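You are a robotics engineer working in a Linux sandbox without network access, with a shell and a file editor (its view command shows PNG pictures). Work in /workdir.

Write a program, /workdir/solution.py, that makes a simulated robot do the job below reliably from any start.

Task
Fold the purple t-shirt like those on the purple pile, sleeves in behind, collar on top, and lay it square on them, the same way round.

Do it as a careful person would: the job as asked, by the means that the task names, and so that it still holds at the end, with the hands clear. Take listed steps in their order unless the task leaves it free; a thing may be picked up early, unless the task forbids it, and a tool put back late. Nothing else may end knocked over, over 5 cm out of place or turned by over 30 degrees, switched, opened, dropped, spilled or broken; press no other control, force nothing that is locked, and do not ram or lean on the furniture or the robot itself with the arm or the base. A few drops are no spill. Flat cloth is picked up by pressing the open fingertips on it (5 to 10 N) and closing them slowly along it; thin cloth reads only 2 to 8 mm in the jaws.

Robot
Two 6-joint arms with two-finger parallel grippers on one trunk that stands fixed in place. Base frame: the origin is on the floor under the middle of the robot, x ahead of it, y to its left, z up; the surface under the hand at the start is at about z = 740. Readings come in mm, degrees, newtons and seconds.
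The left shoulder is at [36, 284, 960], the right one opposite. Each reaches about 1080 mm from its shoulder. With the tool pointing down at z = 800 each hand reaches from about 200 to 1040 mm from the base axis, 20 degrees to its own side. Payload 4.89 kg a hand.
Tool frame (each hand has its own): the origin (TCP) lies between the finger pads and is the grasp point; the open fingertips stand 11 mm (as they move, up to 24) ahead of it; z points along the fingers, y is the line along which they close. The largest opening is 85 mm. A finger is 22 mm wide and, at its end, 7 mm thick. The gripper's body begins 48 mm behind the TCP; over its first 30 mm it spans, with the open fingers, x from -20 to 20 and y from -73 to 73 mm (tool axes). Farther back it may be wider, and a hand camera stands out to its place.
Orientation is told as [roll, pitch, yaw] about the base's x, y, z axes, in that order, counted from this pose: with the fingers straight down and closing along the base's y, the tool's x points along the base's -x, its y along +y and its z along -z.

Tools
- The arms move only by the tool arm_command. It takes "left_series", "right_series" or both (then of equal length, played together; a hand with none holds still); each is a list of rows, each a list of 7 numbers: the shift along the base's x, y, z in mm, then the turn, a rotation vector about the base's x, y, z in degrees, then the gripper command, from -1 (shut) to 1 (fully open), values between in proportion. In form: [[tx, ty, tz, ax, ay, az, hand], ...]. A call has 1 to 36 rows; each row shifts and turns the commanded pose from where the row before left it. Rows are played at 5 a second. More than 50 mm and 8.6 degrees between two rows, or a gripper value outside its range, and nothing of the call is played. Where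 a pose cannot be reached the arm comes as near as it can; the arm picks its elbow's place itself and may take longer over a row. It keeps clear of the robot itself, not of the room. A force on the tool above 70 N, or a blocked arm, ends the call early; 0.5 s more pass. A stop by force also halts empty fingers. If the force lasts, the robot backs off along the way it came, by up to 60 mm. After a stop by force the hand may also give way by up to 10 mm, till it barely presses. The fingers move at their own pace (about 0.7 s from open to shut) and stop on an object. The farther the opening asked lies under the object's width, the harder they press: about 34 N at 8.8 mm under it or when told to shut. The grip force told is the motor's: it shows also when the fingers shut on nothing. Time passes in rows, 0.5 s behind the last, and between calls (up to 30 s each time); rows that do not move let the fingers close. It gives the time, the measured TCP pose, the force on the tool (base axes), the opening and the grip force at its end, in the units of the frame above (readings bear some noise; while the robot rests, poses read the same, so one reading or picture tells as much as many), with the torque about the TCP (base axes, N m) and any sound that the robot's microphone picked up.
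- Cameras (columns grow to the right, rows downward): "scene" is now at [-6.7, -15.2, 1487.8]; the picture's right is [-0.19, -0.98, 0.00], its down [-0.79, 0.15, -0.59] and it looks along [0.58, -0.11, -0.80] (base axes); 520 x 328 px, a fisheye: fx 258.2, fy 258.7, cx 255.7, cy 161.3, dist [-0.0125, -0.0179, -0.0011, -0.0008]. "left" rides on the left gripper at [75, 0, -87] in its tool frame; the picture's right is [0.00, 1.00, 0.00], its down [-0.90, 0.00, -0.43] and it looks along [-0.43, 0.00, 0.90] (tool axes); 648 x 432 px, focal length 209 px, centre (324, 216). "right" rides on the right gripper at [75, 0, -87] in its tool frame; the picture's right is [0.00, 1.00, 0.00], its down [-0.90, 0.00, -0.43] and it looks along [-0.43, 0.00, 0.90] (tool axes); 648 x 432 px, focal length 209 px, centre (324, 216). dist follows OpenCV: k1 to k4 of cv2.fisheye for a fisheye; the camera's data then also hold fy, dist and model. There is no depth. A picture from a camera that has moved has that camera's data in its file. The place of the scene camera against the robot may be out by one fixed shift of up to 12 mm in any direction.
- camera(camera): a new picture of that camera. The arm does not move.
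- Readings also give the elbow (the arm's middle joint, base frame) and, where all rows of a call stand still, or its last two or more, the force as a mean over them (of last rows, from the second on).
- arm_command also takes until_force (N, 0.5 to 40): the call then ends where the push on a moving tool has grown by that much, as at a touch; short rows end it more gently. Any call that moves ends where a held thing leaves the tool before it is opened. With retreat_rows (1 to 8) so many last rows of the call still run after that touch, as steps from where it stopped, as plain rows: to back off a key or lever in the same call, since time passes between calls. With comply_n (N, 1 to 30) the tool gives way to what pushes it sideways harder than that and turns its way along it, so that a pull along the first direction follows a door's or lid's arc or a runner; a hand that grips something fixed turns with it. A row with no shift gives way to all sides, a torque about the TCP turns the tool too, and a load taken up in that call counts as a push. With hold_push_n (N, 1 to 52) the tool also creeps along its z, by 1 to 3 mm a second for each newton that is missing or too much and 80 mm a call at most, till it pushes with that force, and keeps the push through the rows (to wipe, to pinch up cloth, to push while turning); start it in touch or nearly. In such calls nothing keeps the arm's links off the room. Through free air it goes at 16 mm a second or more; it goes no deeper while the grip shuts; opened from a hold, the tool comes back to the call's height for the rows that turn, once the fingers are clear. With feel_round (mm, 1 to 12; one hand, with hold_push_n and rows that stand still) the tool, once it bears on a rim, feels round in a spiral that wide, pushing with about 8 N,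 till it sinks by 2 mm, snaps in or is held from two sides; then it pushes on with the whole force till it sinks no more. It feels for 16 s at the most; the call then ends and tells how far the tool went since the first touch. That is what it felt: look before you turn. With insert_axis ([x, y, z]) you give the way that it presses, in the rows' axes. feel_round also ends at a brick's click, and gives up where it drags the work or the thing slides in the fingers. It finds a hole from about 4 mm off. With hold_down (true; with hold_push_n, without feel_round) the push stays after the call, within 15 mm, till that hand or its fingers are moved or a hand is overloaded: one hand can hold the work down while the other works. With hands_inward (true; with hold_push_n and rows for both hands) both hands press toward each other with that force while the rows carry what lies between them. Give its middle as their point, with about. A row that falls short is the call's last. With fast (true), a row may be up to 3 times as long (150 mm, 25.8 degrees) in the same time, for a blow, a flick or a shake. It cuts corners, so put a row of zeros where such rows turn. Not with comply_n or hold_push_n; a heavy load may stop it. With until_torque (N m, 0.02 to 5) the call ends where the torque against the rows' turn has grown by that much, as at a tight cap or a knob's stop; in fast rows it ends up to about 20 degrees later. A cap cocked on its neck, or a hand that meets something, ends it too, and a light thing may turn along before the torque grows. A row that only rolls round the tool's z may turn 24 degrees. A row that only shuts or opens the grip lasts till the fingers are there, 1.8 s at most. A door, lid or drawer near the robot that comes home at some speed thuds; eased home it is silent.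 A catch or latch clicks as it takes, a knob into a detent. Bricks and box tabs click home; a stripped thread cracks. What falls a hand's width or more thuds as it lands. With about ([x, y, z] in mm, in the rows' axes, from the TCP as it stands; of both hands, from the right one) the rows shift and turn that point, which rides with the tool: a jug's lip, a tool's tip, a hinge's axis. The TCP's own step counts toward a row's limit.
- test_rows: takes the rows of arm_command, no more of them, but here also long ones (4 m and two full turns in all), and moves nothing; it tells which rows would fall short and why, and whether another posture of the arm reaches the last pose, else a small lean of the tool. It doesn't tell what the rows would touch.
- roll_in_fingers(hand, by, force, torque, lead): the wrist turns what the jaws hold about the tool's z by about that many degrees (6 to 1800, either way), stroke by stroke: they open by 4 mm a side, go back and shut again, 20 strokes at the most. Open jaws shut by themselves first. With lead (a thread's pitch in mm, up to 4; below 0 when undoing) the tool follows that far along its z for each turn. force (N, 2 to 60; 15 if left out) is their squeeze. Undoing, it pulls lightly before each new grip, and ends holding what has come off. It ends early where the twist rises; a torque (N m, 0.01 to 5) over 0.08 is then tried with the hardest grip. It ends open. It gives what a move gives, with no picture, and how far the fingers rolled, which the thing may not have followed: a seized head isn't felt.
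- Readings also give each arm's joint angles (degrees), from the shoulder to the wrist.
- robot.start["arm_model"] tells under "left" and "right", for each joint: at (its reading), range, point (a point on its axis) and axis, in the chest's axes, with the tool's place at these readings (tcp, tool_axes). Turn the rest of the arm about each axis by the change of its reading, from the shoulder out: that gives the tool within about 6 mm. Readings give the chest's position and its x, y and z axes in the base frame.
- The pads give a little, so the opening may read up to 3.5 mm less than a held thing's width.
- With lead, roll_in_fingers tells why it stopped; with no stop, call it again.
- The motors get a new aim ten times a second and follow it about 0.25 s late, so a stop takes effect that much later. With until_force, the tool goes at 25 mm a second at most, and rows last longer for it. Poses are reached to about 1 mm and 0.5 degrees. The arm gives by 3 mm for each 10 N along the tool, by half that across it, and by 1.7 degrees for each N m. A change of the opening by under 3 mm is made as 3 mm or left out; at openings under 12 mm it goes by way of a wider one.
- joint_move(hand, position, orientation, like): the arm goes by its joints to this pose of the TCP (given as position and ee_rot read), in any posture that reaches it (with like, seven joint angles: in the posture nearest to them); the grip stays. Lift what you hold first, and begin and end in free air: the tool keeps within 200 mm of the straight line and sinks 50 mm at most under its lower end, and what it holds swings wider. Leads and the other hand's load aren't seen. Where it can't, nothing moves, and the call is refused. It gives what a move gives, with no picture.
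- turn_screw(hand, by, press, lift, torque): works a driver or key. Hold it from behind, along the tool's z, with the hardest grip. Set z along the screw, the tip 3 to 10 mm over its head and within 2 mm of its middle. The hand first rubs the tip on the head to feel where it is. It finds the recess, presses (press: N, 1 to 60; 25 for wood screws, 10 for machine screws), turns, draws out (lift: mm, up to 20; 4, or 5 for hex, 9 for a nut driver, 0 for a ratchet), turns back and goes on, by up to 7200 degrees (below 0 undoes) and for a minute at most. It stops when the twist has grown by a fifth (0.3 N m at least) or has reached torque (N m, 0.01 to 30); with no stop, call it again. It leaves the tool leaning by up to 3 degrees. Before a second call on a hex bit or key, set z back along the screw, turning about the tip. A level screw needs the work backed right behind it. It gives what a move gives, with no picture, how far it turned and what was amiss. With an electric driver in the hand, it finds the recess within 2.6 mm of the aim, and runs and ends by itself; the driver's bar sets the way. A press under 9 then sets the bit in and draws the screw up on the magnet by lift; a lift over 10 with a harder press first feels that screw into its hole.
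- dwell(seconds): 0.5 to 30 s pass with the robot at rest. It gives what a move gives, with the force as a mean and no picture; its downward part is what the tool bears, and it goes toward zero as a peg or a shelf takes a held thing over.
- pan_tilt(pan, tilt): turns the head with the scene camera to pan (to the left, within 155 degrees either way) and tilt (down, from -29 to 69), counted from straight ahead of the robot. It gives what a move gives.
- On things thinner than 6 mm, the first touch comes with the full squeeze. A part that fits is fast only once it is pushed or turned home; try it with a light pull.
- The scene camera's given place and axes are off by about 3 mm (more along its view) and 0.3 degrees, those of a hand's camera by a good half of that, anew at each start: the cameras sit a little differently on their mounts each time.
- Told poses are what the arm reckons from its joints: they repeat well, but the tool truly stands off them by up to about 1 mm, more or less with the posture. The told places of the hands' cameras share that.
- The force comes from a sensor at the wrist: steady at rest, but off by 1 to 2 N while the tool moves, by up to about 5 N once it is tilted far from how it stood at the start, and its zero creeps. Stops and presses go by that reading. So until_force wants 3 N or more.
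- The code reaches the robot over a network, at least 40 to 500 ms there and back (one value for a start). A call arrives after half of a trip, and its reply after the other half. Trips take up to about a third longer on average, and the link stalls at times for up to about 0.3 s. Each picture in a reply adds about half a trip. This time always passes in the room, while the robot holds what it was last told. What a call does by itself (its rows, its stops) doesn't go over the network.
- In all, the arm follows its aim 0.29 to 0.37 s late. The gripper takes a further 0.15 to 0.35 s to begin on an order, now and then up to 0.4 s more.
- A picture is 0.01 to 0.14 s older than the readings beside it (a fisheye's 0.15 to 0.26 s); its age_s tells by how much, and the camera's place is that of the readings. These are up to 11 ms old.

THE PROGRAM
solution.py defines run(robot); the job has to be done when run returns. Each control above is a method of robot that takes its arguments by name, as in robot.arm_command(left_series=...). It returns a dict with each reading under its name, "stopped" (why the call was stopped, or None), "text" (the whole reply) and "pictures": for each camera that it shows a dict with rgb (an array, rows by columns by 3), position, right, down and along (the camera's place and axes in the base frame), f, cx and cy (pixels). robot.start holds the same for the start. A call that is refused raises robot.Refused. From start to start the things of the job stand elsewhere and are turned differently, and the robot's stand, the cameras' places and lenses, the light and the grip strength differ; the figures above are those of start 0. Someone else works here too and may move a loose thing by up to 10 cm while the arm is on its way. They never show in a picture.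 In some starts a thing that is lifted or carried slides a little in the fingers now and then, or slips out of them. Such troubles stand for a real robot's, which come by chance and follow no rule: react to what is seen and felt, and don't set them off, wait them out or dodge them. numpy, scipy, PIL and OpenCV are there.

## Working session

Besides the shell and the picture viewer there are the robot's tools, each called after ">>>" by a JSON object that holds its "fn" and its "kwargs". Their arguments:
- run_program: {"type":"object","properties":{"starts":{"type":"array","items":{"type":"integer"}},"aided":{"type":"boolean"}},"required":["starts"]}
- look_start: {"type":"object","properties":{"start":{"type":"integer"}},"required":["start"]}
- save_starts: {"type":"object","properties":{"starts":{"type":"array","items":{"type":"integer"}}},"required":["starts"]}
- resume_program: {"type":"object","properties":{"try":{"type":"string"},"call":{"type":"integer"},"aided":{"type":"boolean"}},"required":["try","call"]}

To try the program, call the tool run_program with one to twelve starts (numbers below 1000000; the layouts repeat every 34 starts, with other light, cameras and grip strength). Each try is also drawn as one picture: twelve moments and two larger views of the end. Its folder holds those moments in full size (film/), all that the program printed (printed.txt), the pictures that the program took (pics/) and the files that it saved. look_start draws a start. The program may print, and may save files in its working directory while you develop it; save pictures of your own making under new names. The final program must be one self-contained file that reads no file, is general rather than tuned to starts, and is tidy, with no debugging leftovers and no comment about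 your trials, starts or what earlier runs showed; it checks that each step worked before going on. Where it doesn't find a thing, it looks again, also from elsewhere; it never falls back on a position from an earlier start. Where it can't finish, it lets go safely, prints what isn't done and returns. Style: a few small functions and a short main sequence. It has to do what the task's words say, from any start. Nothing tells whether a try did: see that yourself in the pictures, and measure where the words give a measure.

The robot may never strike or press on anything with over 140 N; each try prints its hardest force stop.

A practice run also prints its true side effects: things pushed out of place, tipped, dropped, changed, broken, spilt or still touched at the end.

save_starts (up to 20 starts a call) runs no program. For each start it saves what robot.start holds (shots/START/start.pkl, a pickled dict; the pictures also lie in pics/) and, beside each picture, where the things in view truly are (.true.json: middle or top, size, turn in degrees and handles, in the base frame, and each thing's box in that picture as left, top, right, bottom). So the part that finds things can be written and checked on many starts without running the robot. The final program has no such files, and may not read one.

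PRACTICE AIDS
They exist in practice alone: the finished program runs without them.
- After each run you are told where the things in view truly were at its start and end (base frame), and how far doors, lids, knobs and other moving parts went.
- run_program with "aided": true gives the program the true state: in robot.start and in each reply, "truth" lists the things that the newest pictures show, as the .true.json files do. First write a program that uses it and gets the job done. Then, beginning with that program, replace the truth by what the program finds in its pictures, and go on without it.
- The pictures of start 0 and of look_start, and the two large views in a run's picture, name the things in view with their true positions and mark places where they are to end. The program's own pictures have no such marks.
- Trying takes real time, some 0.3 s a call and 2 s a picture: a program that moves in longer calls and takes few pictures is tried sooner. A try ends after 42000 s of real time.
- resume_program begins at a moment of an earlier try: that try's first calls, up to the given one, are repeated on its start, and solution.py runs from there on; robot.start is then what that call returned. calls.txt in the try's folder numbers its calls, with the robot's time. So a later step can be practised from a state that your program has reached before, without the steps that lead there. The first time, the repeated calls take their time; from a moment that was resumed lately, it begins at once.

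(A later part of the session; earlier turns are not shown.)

View /tmp/m.png

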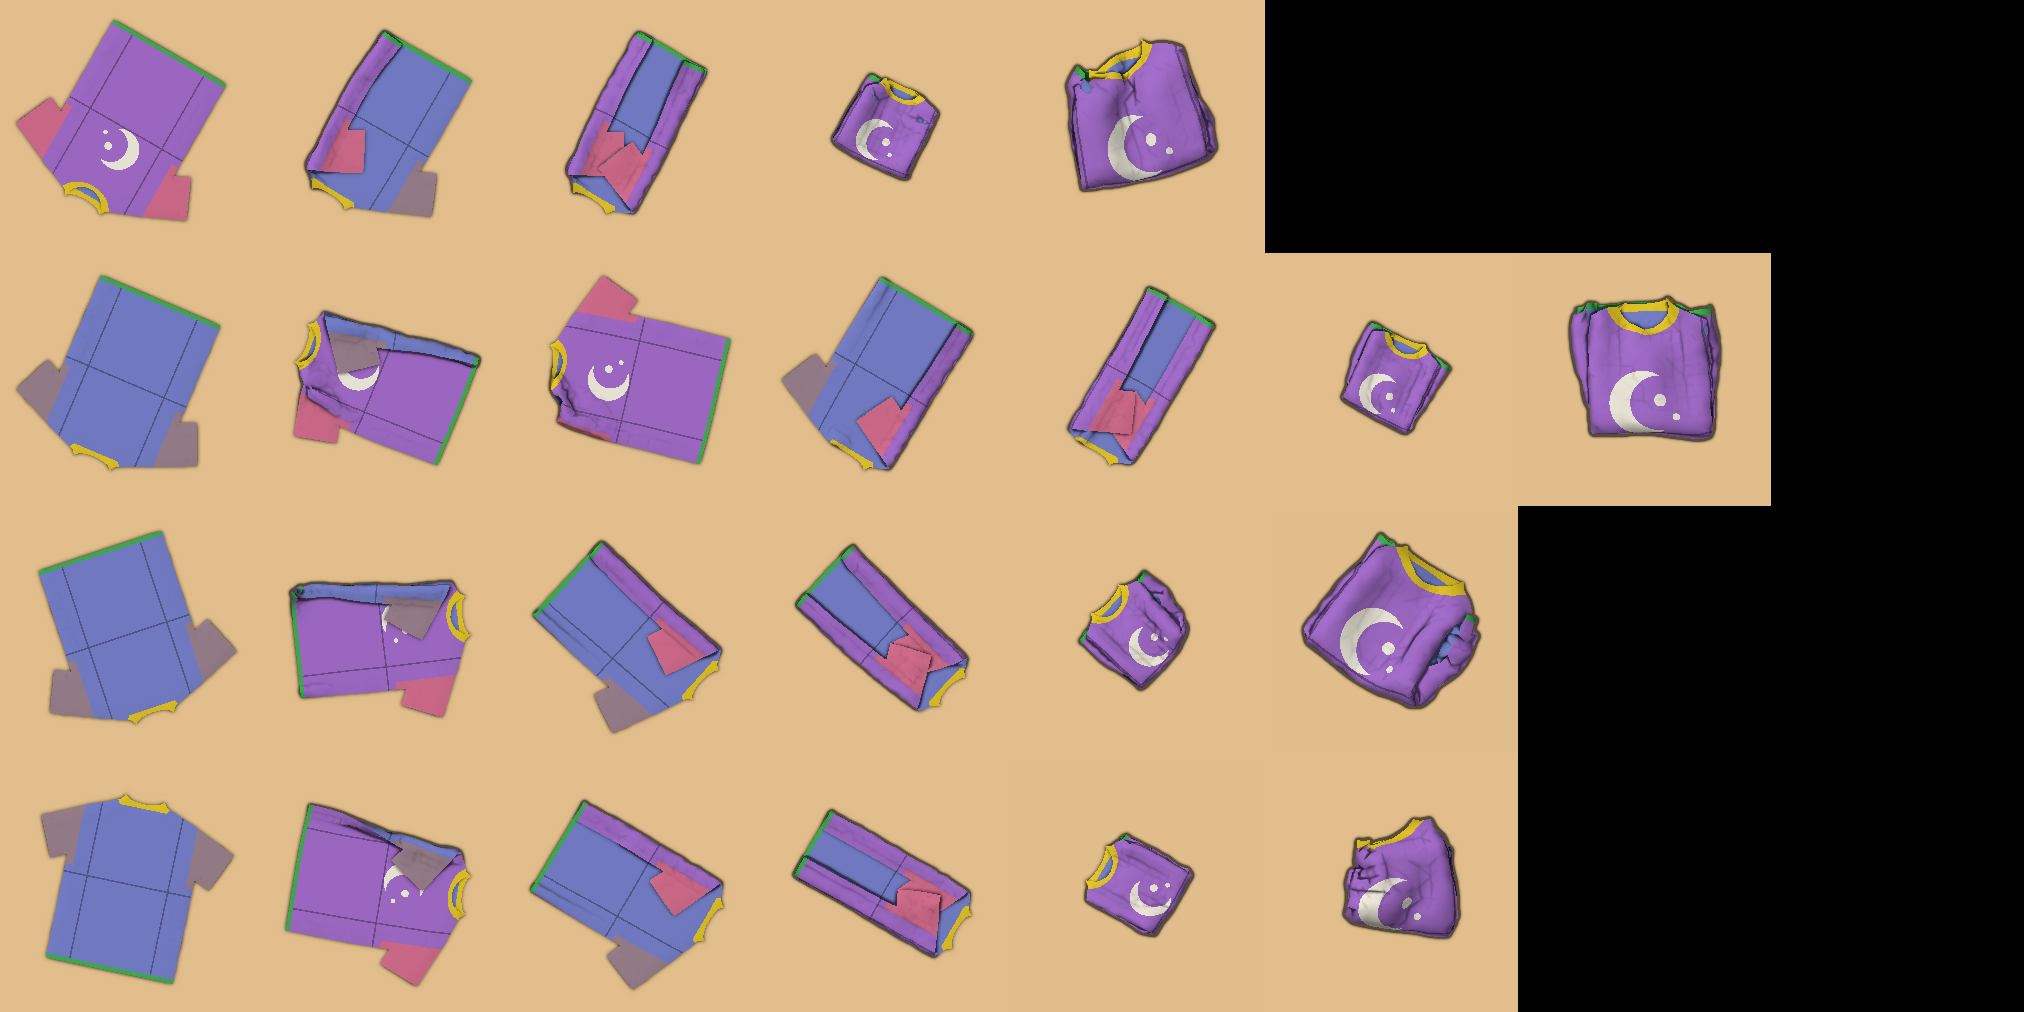

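```bash
cd /workdir; ls; wc -l src/*.py dev/tail.py solution.py
```

```text
dev
mock
pics
runs
shots
solution.py
src
start0
    85 src/a_head.py
   131 src/b_see.py
   124 src/c_shirt.py
   170 src/d_arms.py
   110 src/e_plan.py
   133 src/f_steps.py
    90 src/g_spread.py
   134 src/h_fold.py
    49 src/i_main.py
    37 dev/tail.py
  1063 solution.py
  2126 total
```

```bash
cd /workdir; cat src/h_fold.py src/i_main.py dev/tail.py
```

```text
# ---------------------------------------------------------------- folding

def smoothness(sight, frame, side):
    """The least share of a side's hem, seam and shoulder that lies where the flat pattern has it."""
    return min(sight.follows(frame, (a, b * side), (c, d * side))
               for a, b, c, d in ((-5, 70, 5, 165), (10, 160, 240, 175), (400, 65, 450, 160)))


def fold_line(bench, sight, frame, strictness):
    """A side that is ready for folding, and the hands' spots at the shoulder's and the hem's end of its fold line."""
    if sight.area < 115000 or sight.print_area < 300 or np.linalg.norm(frame.own(sight.printed).mean(0) - PRINT_MIDDLE) > 65:
        return None
    found = []
    for side, hands in itertools.product((1, -1), (HANDS, HANDS[::-1])):
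        line = V["line"] * side
        ends = frame.own([sight.nearest(frame.place((a, line))) for a in (427, 0)])[:, 0] + (-17, 17)
        spots = {hand: frame.place((a, line)) for hand, a in zip(hands, ends)}
        awkward = pair_strain(spots["left"], spots["right"]) + bench.drawback(hands[0], [side])
        say("side", side, hands[0], round(smoothness(sight, frame, side), 2), ends.round(), round(awkward, 1))
        if smoothness(sight, frame, side) >= strictness and awkward < TOO_AWKWARD:
            found.append((awkward - 20 * smoothness(sight, frame, side), side, spots))
    return min(found, key=lambda entry: entry[0])[1:] if found else None


def fold_first_side(arms, bench, frame, side, spots):
    """Hangs the shirt from a fold line and lays it face down, so that the side beyond the line ends up on top."""
    pinch(arms, {hand: (spot, frame.axes()[1]) for hand, spot in spots.items()}, opening=28)
    least, place = bench.plans[next(iter(spots)), side]
    say("plan", least, place)
    turn, trailing = wrap(place.heading - frame.heading), side * place.axes()[1]
    stops = [arms.to({hand: place.place((frame.own(spot)[0], b * side)) for hand, spot in spots.items()}, height, turn, V["tilt1"] * lean * trailing)
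             for b, height, lean in ((270, 430, 0), (270, 430, 0), (265, 355, 0), (-40, 65, 0.6), (-FOLD_LINE, 12, 1))]
    carry(arms, arms.to(arms.spots(), 150), *stops, step=40)
    release(arms, HANDS, 24)
    return place


def fold_second_side(arms, bench, place, side):
    """Takes the open side by the sleeve and the hem's corner and turns it over on to the back."""
    sight = look(arms, bench, place.place((225, 50 * side)))
    frame = sight.fit()
    own = frame.own(sight.outline) * (1, side)
    edge = own[(own[:, 0] > 30) & (own[:, 0] < 400) & (own[:, 1] < 0)]
    if abs(wrap(frame.heading - place.heading)) > 25 or len(edge) < 30:
        raise Trouble("the shirt does not lie as it was laid")
    first = np.polyval(np.polyfit(*edge.T, 1), (0, 430))
    say("second", frame, "edge", first, "smooth", smoothness(sight, frame, side), "area", sight.area)
    if np.abs(first + FOLD_LINE).max() > V["first_tol"] or smoothness(sight, frame, side) < 0.2:
        raise Trouble("the first side is not folded straight")
    second = np.clip(first + V["width"], 92, 118) * side
    line = Box(frame.place((0, second[0])), frame.heading + bearing((430, second[1] - second[0])))
    grips = [sight.grip(sight.nearest(frame.place((a, b * side))), 13) for a, b in ((390, 330), (-45, 215))]
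    if V["hemgrip"] == "side":
        grips[1] = line.place(line.own(grips[1][0] - 13 * grips[1][1]) + (20, -12 * side)), -side * line.axes()[1]
    starts = line.own([spot for spot, _ in grips])
    ends = line.own([spot + 17 * inward for spot, inward in grips]) * (1, -1) + (0, V["back2"] * side)
    hands = min((HANDS, HANDS[::-1]), key=lambda order: sum(pair_strain(*line.place(own)[::SIDE[order[0]]]) for own in (starts, ends)))
    say("grips", hands, starts.round().ravel(), ends.round().ravel())
    pinch(arms, dict(zip(hands, grips)), opening=34)
    radii = np.abs(ends - starts)[:, 1] / 2
    carry(arms, *(arms.to(dict(zip(hands, line.place(starts + (ends - starts) * part))), 10 + rise * radii, 0, V["tilt2"] * lean * side * line.axes()[1])
                  for part, rise, lean in ((0.15, 0.55, 0), (0.5, 0.8, 0.3), (0.85, 0.55, 0.7), (1, 0.15, 1), (1, 0.03, 1))), step=25)
    release(arms, HANDS, 24)
    return frame


def fold_in_half(arms, bench, place):
    """Takes the strip by its shoulders and turns them over on to the hem; gives where the packet lies."""
    sight = look(arms, bench, place.place((225, 0)), 8)
    box = sight.box(place.heading, 440, 205)
    say("strip", box, "out", box.outside(sight.outline).max(), "off", place.own(box.centre))
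    if abs(box.length - 450) > 45 or abs(box.width - 205) > V["strip_tol"]:
        raise Trouble("the sides are not folded straight")
    strip = Box(box.place((-box.length / 2, 0)), box.heading)
    offsets = {hand: -SIDE[hand] * np.clip(box.width / 2 - 22, 78, 90) for hand in HANDS}
    slide = min(SLIDES, key=lambda slide: bench.halving(lambda *own: strip.place(own), slide))
    shoulders = {hand: sight.farthest(strip, b) - 14 for hand, b in offsets.items()}
    say("slide", slide, bench.halving(lambda *own: strip.place(own), slide), shoulders, offsets)
    pinch(arms, {hand: (strip.place((shoulders[hand], b)), -strip.axes()[0]) for hand, b in offsets.items()}, 38, 10)
    carry(arms, *(arms.to({hand: strip.place((shoulders[hand] + a, b)) for hand, b in offsets.items()}, height)
                  for a, height in ((-10, 70), (slide - 15, 75), (slide - 80, 150), (slide - 200, 175))), step=32)
    hem = hem_of(arms, bench, Box(strip.place((slide, 0)), strip.heading))
    carry(arms, *(arms.to({hand: hem.place((V["land3"] + a, b)) for hand, b in offsets.items()}, height, wrap(hem.heading - strip.heading), V["tilt3"] * lean * hem.axes()[0])
                  for a, height, lean in ((70, 135, 0.4), (15, 70, 0.8), (0, 20, 1))), step=28)
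    release(arms, HANDS, 24)
    return Box(hem.place((112, 0)), hem.heading + 180)


def hem_of(arms, bench, expected):
    """The middle of the strip's hem, as the hands' cameras see it while they hold the other end."""
    sight = sight_of([arms.picture(hand) for hand in HANDS], bench, expected.centre, 8)
    if sight:
        back = expected._replace(heading=expected.heading + 180)
        end = -np.mean([sight.farthest(back, b) for b in (-65, 0, 65)])
        own = expected.own(sight.points)
        crosswise = own[(own[:, 0] > end + 15) & (own[:, 0] < end + 80), 1]
        say("hem", end, np.percentile(crosswise, (1, 99)) if len(crosswise) else None)
        if abs(end) < 60 and len(crosswise):
            return expected._replace(centre=expected.place((end, np.percentile(crosswise, (1, 99)).mean())))
    return expected


def measure_pile(arms, bench):
    """The pile from straight above, with the right hand's camera."""
    arms.move({"right": overhead("right", bench.pile.centre + (0, 30), 250)})
    bench.pile = find_pile(arms.picture("right"), bench.pile.centre, 150) or bench.pile
    say("pile", bench.pile)
    return bench.pile


def lay_on_pile(arms, bench, place):
    """Takes the packet by all the layers at its two upper corners and lays it on the pile, its fold first."""
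    sight = look(arms, bench, place.centre, 14)
    packet = sight.box(place.heading, *FOLDED_SIZE)
    say("packet", packet, "out", packet.outside(sight.outline).max(), "print", sight.print_area, packet.own(sight.printed).mean(0) if sight.print_area else None)
    if np.abs(np.subtract(packet[2:], FOLDED_SIZE)).max() > V["packet_tol"]:
        raise Trouble("the shirt is not folded square")
    pile = measure_pile(arms, bench)
    opening = V["open4"]
    offsets = {hand: SIDE[hand] * np.clip(packet.width / 2 - 22, 78, 90) for hand in HANDS}
    own = {hand: np.array([sight.farthest(packet, b) + 5 - opening / 2, b]) for hand, b in offsets.items()}
    say("corners", own)
    pinch(arms, {hand: (packet.place(spot), -packet.axes()[0]) for hand, spot in own.items()}, opening, 14, V["push4"], V["dip4"])
    carry(arms, *(arms.to({hand: packet.place(spot - (a, 0)) for hand, spot in own.items()}, height) for a, height in ((50, 130), (150, 210), (170, 290))), step=30)
    arms.picture("scene")
    stops = [arms.to({hand: pile.place(spot + (V["land4"] - opening / 2 - a, 0)) for hand, spot in own.items()}, PILE_HEIGHT + height,
                     wrap(pile.heading - packet.heading), -V["tilt4"] * lean * pile.axes()[0])
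             for a, height, lean in ((180, 250, 0), (180, 250, 0), (175, 195, 0), (125, 165, 0), (55, 100, 0.5), (15, 50, 1), (0, 16, 1))]
    carry(arms, stops[0], step=35)
    arms.picture("scene")
    carry(arms, *stops[1:], step=25)
    release(arms, HANDS, 26)


# ---------------------------------------------------------------- the job

def persist(step, arms, *arguments):
    """Does a step, looking and pinching anew if a pinch catches nothing."""
    for _ in range(2):
        try:
            return step(arms, *arguments)
        except Missed:
            say("missed")
            release(arms, HANDS)
    return step(arms, *arguments)


def do_job(arms, bench):
    centre = locate(arms, bench)
    for attempt in range(V["tries"]):
        sight = look(arms, bench, centre)
        frame, centre = sight.fit(), sight.centre
        say("LOOK", attempt, "area", sight.area, "print", sight.print_area, "support", round(sight.support(frame)), frame)
        line = fold_line(bench, sight, frame, np.interp(attempt, V["relax"], [0.65, 0.2]))
        try:
            if not line:
                if attempt < V["tries"] - 1:
                    centre = spread_once(arms, bench, sight, frame)
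                continue
            place = fold_first_side(arms, bench, frame, *line)
            place = persist(fold_second_side, arms, bench, place, line[0])
            place = persist(fold_in_half, arms, bench, place)
            persist(lay_on_pile, arms, bench, place)
            stand_back(arms, ["left"])
            arms.move({"right": overhead("right", bench.pile.centre + (0, 30), 250)})
            arms.picture("right")
            stand_back(arms, ["right"])
            arms.picture("scene")
            return
        except Trouble as trouble:
            say("TROUBLE", trouble)
            let_go(arms, bench)
    raise GiveUp("the shirt could not be folded")


def run(robot):
    arms = Arms(robot)
    try:
        do_job(arms, survey(arms))
    except GiveUp as reason:
        print("Not done:", reason)


import os, time
V = dict(tries=6, relax=[3, 5], line=107, tilt1=35, first_tol=45, width=210, hemgrip="corner", back2=15, tilt2=30, strip_tol=55, land3=48, tilt3=25, packet_tol=70, open4=46, push4=8, dip4=0, land4=0, tilt4=20)
OUT = [None]
def say(*a):
    if OUT[0]: print('==', *a, file=OUT[0], flush=True)
class Log:
    def __init__(s,r):
        s.r=r; s.start=r.start; s.Refused=r.Refused; s.t0=time.time(); s.n=0; s.last=None; s.note(r.start,'start')
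    def note(s,o,tag):
        T=[t for t in o.get('truth') or [] if t['name']=='purple t-shirt']; P=[t for t in o.get('truth') or [] if t['name'].startswith('folded')]
        f=lambda v:' '.join('%.0f'%x for x in v); p=lambda *a:print(*a,file=OUT[0],flush=True)
        if 'clock' not in o: p('#%d %s'%(s.n,tag)); return o
        p('#%d %s t=%.1f real=%.0f'%(s.n,tag,o['clock'],time.time()-s.t0),*['%s(%s|%s|F %s|o %.1f)'%(h[0],f(o[h+'_position']),f(o[h+'_ee_rot']),f(o[h+'_contact_force']),o[h+'_opening']) for h in HANDS],(o['stopped'] or '')[:120])
        for line in o.get('text','').split('\n'):
            if 'short' in line or 'could not' in line or 'sound' in line: p('     !',line[:200])
        if T:
            t=' '.join(['     T',' | '.join(f(c) for c in T[0].get('own_corners',[])),'N',f(T[0].get('neck',[])),str({k:v for k,v in T[0].items() if k not in('name','own_corners','neck','box','corners','centre')})])
            if t!=s.last: p(t)
            s.last=t
        if P and tag.startswith(('start','camera s')): p('     P',[(q['centre'],q['yaw']+90) for q in P])
        return o
    def __getattr__(s,k):
        def call(**kw):
            s.n+=1
            return s.note(getattr(s.r,k)(**kw),k[:6]+' '+(kw.get('camera') or ''))
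        return call
run_plain = run
def variants(sid):
    k=STARTS.index(sid)
    V.update(tilt1=(35,0,20)[k%3],hemgrip=("corner","side")[k%2],tilt2=(30,0)[k//2%2],tilt3=(25,0)[k//3%2],open4=(46,58)[k//6],dip4=(0,8)[k%2],tilt4=(20,0)[k//2%2])
STARTS=[0,2,4,5,8,11,15,17,22,24,26,30]
def run(robot):
    OUT[0] = open('log.txt', 'w'); np.set_printoptions(suppress=True, precision=1, linewidth=200)
    variants(int(os.getcwd().split('start')[-1].split('_')[0])); say(V)
    run_plain(Log(robot))
```

```bash
cd /workdir; cat src/a_head.py src/b_see.py src/c_shirt.py
```

```text
"""Spread out the crumpled t-shirt, fold it like those on the pile and lay it on them."""
import itertools
from collections import namedtuple

import cv2
import numpy as np
from scipy import ndimage
from scipy.optimize import least_squares
from scipy.spatial import cKDTree
from scipy.spatial.transform import Rotation

HANDS = ("left", "right")
TABLE_Z = 740.0
PILE_HEIGHT = 41.0
FOLDED_SIZE = (215.0, 200.0)
FOLDED_PRINT = (-62.0, 20.0)


class Trouble(Exception):
    """A step has failed; the shirt has to be put down and looked at again."""


class Missed(Trouble):
    """A pinch has caught nothing, and the shirt lies as it did."""


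class GiveUp(Exception):
    """The job cannot be finished."""


# ---------------------------------------------------------------- plane geometry

def unit(v):
    return np.asarray(v, float) / (np.linalg.norm(v, axis=-1, keepdims=True) + 1e-9)


def along(degrees):
    return np.array([np.cos(np.radians(degrees)), np.sin(np.radians(degrees))])


def bearing(v):
    return np.degrees(np.arctan2(v[1], v[0]))


def across(v):
    return np.asarray(v)[..., ::-1] * (-1, 1)


def wrap(degrees, period=360.0):
    return (degrees + period / 2) % period - period / 2


class Box(namedtuple("Box", "centre heading length width", defaults=(0, 0))):
    """A rectangle in the plane. Its own coordinates run along the heading and to the left of it."""

    def axes(self):
        return np.array([along(self.heading), along(self.heading + 90)])

    def place(self, own):
        return self.centre + np.asarray(own, float) @ self.axes()

    def own(self, points):
        return (np.asarray(points, float)[..., :2] - self.centre) @ self.axes().T

    def outside(self, points):
        """Signed distance of points from the outline, negative within."""
        over = np.abs(self.own(points)) - (self.length / 2, self.width / 2)
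        return np.linalg.norm(np.maximum(over, 0), axis=-1) + np.minimum(over.max(-1), 0)

    def corners(self):
        return self.place(np.array([[1, 1], [1, -1], [-1, -1], [-1, 1]]) * (self.length / 2, self.width / 2))


def box_round(points):
    """The smallest rectangle round the points, headed along its longer side."""
    centre, (a, b), angle = cv2.minAreaRect(np.asarray(points, np.float32))
    return Box(np.array(centre), angle + (0 if a >= b else 90), max(a, b), min(a, b))


def snug(box, outline):
    """The rectangle near the box whose sides follow the outline best, whatever sticks out here and there."""
    numbers = least_squares(lambda p: Box(p[:2], *p[2:]).outside(outline), [*box.centre, *box[1:]],
                            loss="cauchy", f_scale=5).x
    return Box(numbers[:2], *numbers[2:])


# ---------------------------------------------------------------- pictures

def project(picture, points):
    """Pixels of base-frame points; those out of view land far outside the picture."""
    axes = np.array([picture["right"], picture["down"], picture["along"]], np.float32)
    x, y, z = np.moveaxis((points - np.asarray(picture["position"], np.float32)) @ axes.T, -1, 0)
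    if picture.get("model") == "fisheye":
        radius = np.hypot(x, y) + 1e-6
        angle = np.arctan2(radius, z)
        scale = angle * np.polyval([*picture["dist"][::-1], 1.0], angle ** 2) / radius
        scale = np.where(angle < 1.0, scale, 1e4)
    else:
        scale = np.where(z > 1, 1 / np.maximum(z, 1), 1e4)
    u = picture["cx"] + picture["f"] * x * scale
    v = picture["cy"] + picture.get("fy", picture["f"]) * y * scale
    return np.stack([u - 0.5, v - 0.5], -1).astype(np.float32)


def colours(rgb):
    """Redness, yellowness and brightness as logarithms; the first two hardly change with the light."""
    red, green, blue = np.moveaxis(np.log(rgb.astype(np.float32) + 6), -1, 0)
    return red - green, green - blue, green


def is_purple(rgb):
    redness, yellowness, _ = colours(rgb)
    return (yellowness < -0.13) & (redness > 0.03) & (rgb[..., 2] > 22)


def disc(radius):
    size = 2 * max(1, round(radius)) + 1
    return cv2.getStructuringElement(cv2.MORPH_ELLIPSE, (size, size))


def morph(mask, operation, radius):
    return cv2.morphologyEx(mask.astype(np.uint8), operation, disc(radius)) > 0


def blobs(mask, least):
    """The connected parts of a mask that have at least so many pixels, the largest first."""
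    count, labels, stats, _ = cv2.connectedComponentsWithStats(mask.astype(np.uint8))
    order = sorted(range(1, count), key=lambda i: -stats[i, cv2.CC_STAT_AREA])
    return [labels == i for i in order if stats[i, cv2.CC_STAT_AREA] >= least]


class Grid:
    """A level patch of the base frame as an image: columns run along x, rows along y."""

    def __init__(self, centre, half_size, step):
        self.step = step
        self.origin = np.asarray(centre, float) - half_size
        ticks = np.arange(0, 2 * half_size, step, dtype=np.float32)
        self.points = np.stack(np.meshgrid(ticks, ticks), -1) + self.origin.astype(np.float32)

    def view(self, picture, height):
        """The picture as it falls on the patch at that height; what is out of view is black."""
        level = np.full(self.points.shape[:2] + (1,), height, np.float32)
        pixels = project(picture, np.concatenate([self.points, level], -1))
        return cv2.remap(np.ascontiguousarray(picture["rgb"]), pixels, None, cv2.INTER_LINEAR)

    def pixels(self, points):
        return (np.asarray(points) - self.origin) / self.step

    def outline(self, mask):
        contours, _ = cv2.findContours(mask.astype(np.uint8), cv2.RETR_EXTERNAL, cv2.CHAIN_APPROX_NONE)
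        return max(contours, key=len)[:, 0] * self.step + self.origin

    def area(self, mask):
        return mask.sum() * self.step ** 2


def cloth_masks(rgb, step):
    """All the purple cloth in a top view, and the pale print on it."""
    purple = morph(is_purple(rgb), cv2.MORPH_OPEN, 1)
    if not purple.any():
        return purple, purple
    redness, _, brightness = colours(rgb)
    pale = (redness < np.median(redness[purple]) - 0.2) & (brightness > np.median(brightness[purple]) + 0.4)
    pale = morph(pale & ~purple & morph(purple, cv2.MORPH_CLOSE, 36 / step), cv2.MORPH_OPEN, 1)
    return morph(purple | pale, cv2.MORPH_CLOSE, 1), pale


def find_table(pictures):
    """The table top: the rectangle round all that has the colour of the wood beside the shirts."""
    grid = Grid((900, 100), 1300, 6.0)
    top = np.zeros(grid.points.shape[:2], bool)
    for picture in pictures:
        rgb = cv2.GaussianBlur(grid.view(picture, TABLE_Z), (0, 0), 0.8)
        cloth = morph(is_purple(rgb), cv2.MORPH_OPEN, 3) & (np.linalg.norm(grid.points, axis=-1) < 1200)
        beside = morph(cloth, cv2.MORPH_DILATE, 12) & ~morph(cloth, cv2.MORPH_DILATE, 4) & (rgb[..., 0] > 30)
        if beside.sum() < 200:
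            continue
        redness, yellowness, _ = colours(rgb)
        red, yellow = np.median(redness[beside]), np.median(yellowness[beside])
        wood = (np.abs(redness - red) < 0.09) & (np.abs(yellowness - yellow) < 0.3 * yellow)
        wood = morph(wood, cv2.MORPH_OPEN, 4)
        top |= sum((part for part in blobs(wood, 300) if (part & beside).any()), cloth)
    parts = blobs(morph(top, cv2.MORPH_CLOSE, 4), 3000)
    if not parts:
        return None
    rough = box_round(grid.outline(morph(parts[0], cv2.MORPH_OPEN, 8)))
    ends = []
    for own in rough.own(grid.points[parts[0]]).T:
        counts, edges = np.histogram(own, np.arange(own.min(), own.max() + 12, 12))
        full = np.flatnonzero(counts > 0.45 * np.percentile(counts, 70))
        ends.append((edges[full[0]], edges[full[-1] + 1]))
    return Box(rough.place(np.mean(ends, 1)), rough.heading, *np.ptp(ends, axis=1))


def find_pile(picture, near, radius):
    """The top shirt of the pile, headed towards its collar: a purple rectangle with the print at one end."""
    grid = Grid(near, radius + 200, 3.0 if radius < 300 else 5.0)
    cloth, pale = cloth_masks(grid.view(picture, TABLE_Z + PILE_HEIGHT), grid.step)
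    found = []
    for mark in blobs(morph(pale, cv2.MORPH_CLOSE, 20 / grid.step), 2500 / grid.step ** 2):
        middle = grid.points[mark & pale].mean(0)
        close = np.linalg.norm(grid.points - middle, axis=-1) < 260
        for heading in range(0, 360, 5):
            box = Box(Box(middle, heading).place(np.negative(FOLDED_PRINT)), heading, *FOLDED_SIZE)
            gaps = box.outside(grid.points[close])
            score = cloth[close][gaps < 0].mean() - cloth[close][(gaps > 10) & (gaps < 40)].mean()
            if score > 0.6 and np.linalg.norm(box.centre - near) < radius:
                found.append((score, box, mark))
    if not found:
        return None
    _, box, mark = max(found, key=lambda entry: entry[0])
    outline = grid.outline(max(blobs(cloth, 1), key=lambda part: (part & mark).sum()))
    box = snug(box, outline[np.abs(box.outside(outline)) < 45])
    return box if np.abs(np.subtract(box[2:], FOLDED_SIZE)).max() < 50 else None



# ---------------------------------------------------------------- the shirt's shape

# The flat shirt, from the middle of its hem: along towards the collar, and to the side.
HEM_CORNER, ARMPIT, CUFF, SLEEVE_TIP = (0, 169), (275, 169), (256, 210), (360, 256)
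SHOULDER, NECK_SIDE, COLLAR_TIP, NAPE = (415, 135), (444, 62), (460, 50), (442, 0)
HALF_PATTERN = np.array([(0, 0), HEM_CORNER, ARMPIT, CUFF, SLEEVE_TIP, SHOULDER, NECK_SIDE, COLLAR_TIP, NAPE], float)
PRINT_MIDDLE = (286, 15)
SPACING = 6.0


def resample(polygon):
    """Evenly spaced points round a polygon, anticlockwise, and the outward normals there."""
    if cv2.contourArea(np.float32(polygon), True) < 0:
        polygon = polygon[::-1]
    closed = np.vstack([polygon, polygon[:1]])
    walked = np.append(0, np.cumsum(np.linalg.norm(np.diff(closed, axis=0), axis=1)))
    points = np.stack([np.interp(np.arange(0, walked[-1], SPACING), walked, c) for c in closed.T], -1)
    return points, across(unit(np.roll(points, 2, 0) - np.roll(points, -2, 0)))


PATTERN, PATTERN_NORMALS = resample(np.vstack([HALF_PATTERN, HALF_PATTERN[-2:0:-1] * (1, -1)]))


class Sight:
    """The loose shirt as seen from above."""

    def __init__(self, grid, mask, pale):
        self.points, self.printed = grid.points[mask], grid.points[pale & mask]
        self.area, self.print_area = grid.area(mask), grid.area(pale & mask)
        self.centre = self.points.mean(0)
        self.outline, self.normals = resample(ndimage.gaussian_filter1d(grid.outline(mask), 1.5, axis=0, mode="wrap"))
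        self.tree = cKDTree(np.hstack([self.outline, 18 * self.normals]))

    def matches(self, frame):
        """For each point of the pattern laid at the frame: how well the outline follows it, and which point does."""
        gap, nearest = self.tree.query(np.hstack([frame.place(PATTERN), 18 * PATTERN_NORMALS @ frame.axes()]))
        return np.exp(-(gap / 11) ** 2), nearest

    def settle(self, frame):
        """Nudges the pattern on to the stretches of outline that it nearly follows."""
        for softness in (0.25, 0.25, 0.5, 0.5, 1, 1):
            quality, nearest = self.matches(frame)
            placed, normals = frame.place(PATTERN), self.normals[nearest]
            levers = np.column_stack([normals, (across(placed - frame.centre) * normals).sum(1) / 300])
            weighted = levers.T * quality ** softness
            errors = ((self.outline[nearest] - placed) * normals).sum(1)
            change = np.linalg.solve(weighted @ levers + 0.5 * np.eye(3), weighted @ errors)
            frame = Box(frame.centre + change[:2], frame.heading + np.degrees(change[2] / 300))
        return frame

    def support(self, frame):
        """The length of outline that the pattern explains, less a share for all that speaks against it."""
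        quality, _ = self.matches(frame)
        polygon = np.float32(PATTERN[::2])
        stray = np.mean([cv2.pointPolygonTest(polygon, p, True) < -12 for p in frame.own(self.points[::97]).tolist()])
        support = SPACING * quality.sum() - stray * self.area / 50
        if self.print_area > 1500:
            support += 150 * (np.linalg.norm(frame.own(self.printed).mean(0) - PRINT_MIDDLE) < 45)
        return support

    def fit(self):
        """Where the flat pattern lies, judged by as much of its outline as shows."""
        guesses = []
        for heading in range(0, 360, 5):
            axes = Box(0, heading).axes()
            seen, known = np.nonzero(self.normals @ (PATTERN_NORMALS @ axes).T > 0.96)
            offsets = self.outline[seen] - PATTERN[known] @ axes - self.centre
            votes, *edges = np.histogram2d(*offsets.T, bins=100, range=[(-600, 600)] * 2)
            votes = cv2.GaussianBlur(votes, (0, 0), 0.7)
            row, column = np.unravel_index(votes.argmax(), votes.shape)
            guesses.append((votes.max(), Box(self.centre + (edges[0][row] + 6, edges[1][column] + 6), heading)))
        guesses.sort(key=lambda guess: -guess[0])
        return max((self.settle(frame) for _, frame in guesses[:24]), key=self.support)

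    def follows(self, frame, start, end):
        """The share of the pattern's edge within a rectangle of its own coordinates that shows in the outline."""
        within = ((PATTERN >= np.minimum(start, end)) & (PATTERN <= np.maximum(start, end))).all(1)
        return np.mean(self.matches(frame)[0][within] > 0.25)

    def nearest(self, point):
        return self.outline[np.linalg.norm(self.outline - point, axis=1).argmin()]

    def ends(self):
        """The two points of the outline that lie farthest apart."""
        distances = np.linalg.norm(self.outline[:, None] - self.outline, axis=-1)
        return self.outline[list(np.unravel_index(distances.argmax(), distances.shape))]

    def grip(self, point, inset=16):
        """Where to pinch for a point of the outline, and along which line."""
        inward = unit(self.points[np.linalg.norm(self.points - point, axis=1) < 45].mean(0) - point)
        return point + inset * inward, inward

    def farthest(self, frame, offset):
        """How far the cloth reaches along the frame's heading, that far to the left of its middle line."""
        own = frame.own(self.points)
        return own[np.abs(own[:, 1] - offset) < 8, 0].max(initial=-1000)

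    def box(self, heading, length, width):
        """The rectangle of a folded shirt that should have about this heading and size."""
        return snug(Box(self.centre, heading, length, width), self.outline)


def sight_of(pictures, bench, centre, thickness):
    """Joins hand-camera pictures into one view of the loose shirt; None if it is in none of them."""
    grid = Grid(centre, 560, 2.5)
    level = np.dstack([grid.points, np.full(grid.points.shape[:2], TABLE_Z + thickness, np.float32)])
    nearest = np.full(level.shape[:2], np.inf)
    cloth, pale = np.zeros((2,) + nearest.shape, bool)
    for picture in pictures:
        column, row = np.moveaxis(project(picture, level), -1, 0)
        clear = (np.abs(column - picture["cx"]) < picture["cx"] - 2) & (row > 1) & (row < picture["cy"] + 22)
        eye = np.asarray(picture["position"])
        over_pile = eye[:2] + (grid.points - eye[:2]) * (1 - PILE_HEIGHT / (eye[2] - TABLE_Z))
        clear &= np.minimum(bench.pile.outside(over_pile), bench.pile.outside(grid.points)) > 28
        distance = np.where(clear, np.linalg.norm(grid.points - eye[:2], axis=-1), np.inf)
        better = distance < nearest
        for merged, mask in zip((cloth, pale), cloth_masks(grid.view(picture, TABLE_Z + thickness), grid.step)):
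            merged[better] = mask[better]
        nearest = np.minimum(nearest, distance)
    parts = blobs(cloth & (bench.table.outside(grid.points) < 25), 8000 / grid.step ** 2)
    return Sight(grid, ndimage.binary_fill_holes(parts[0]), pale) if parts else None
```

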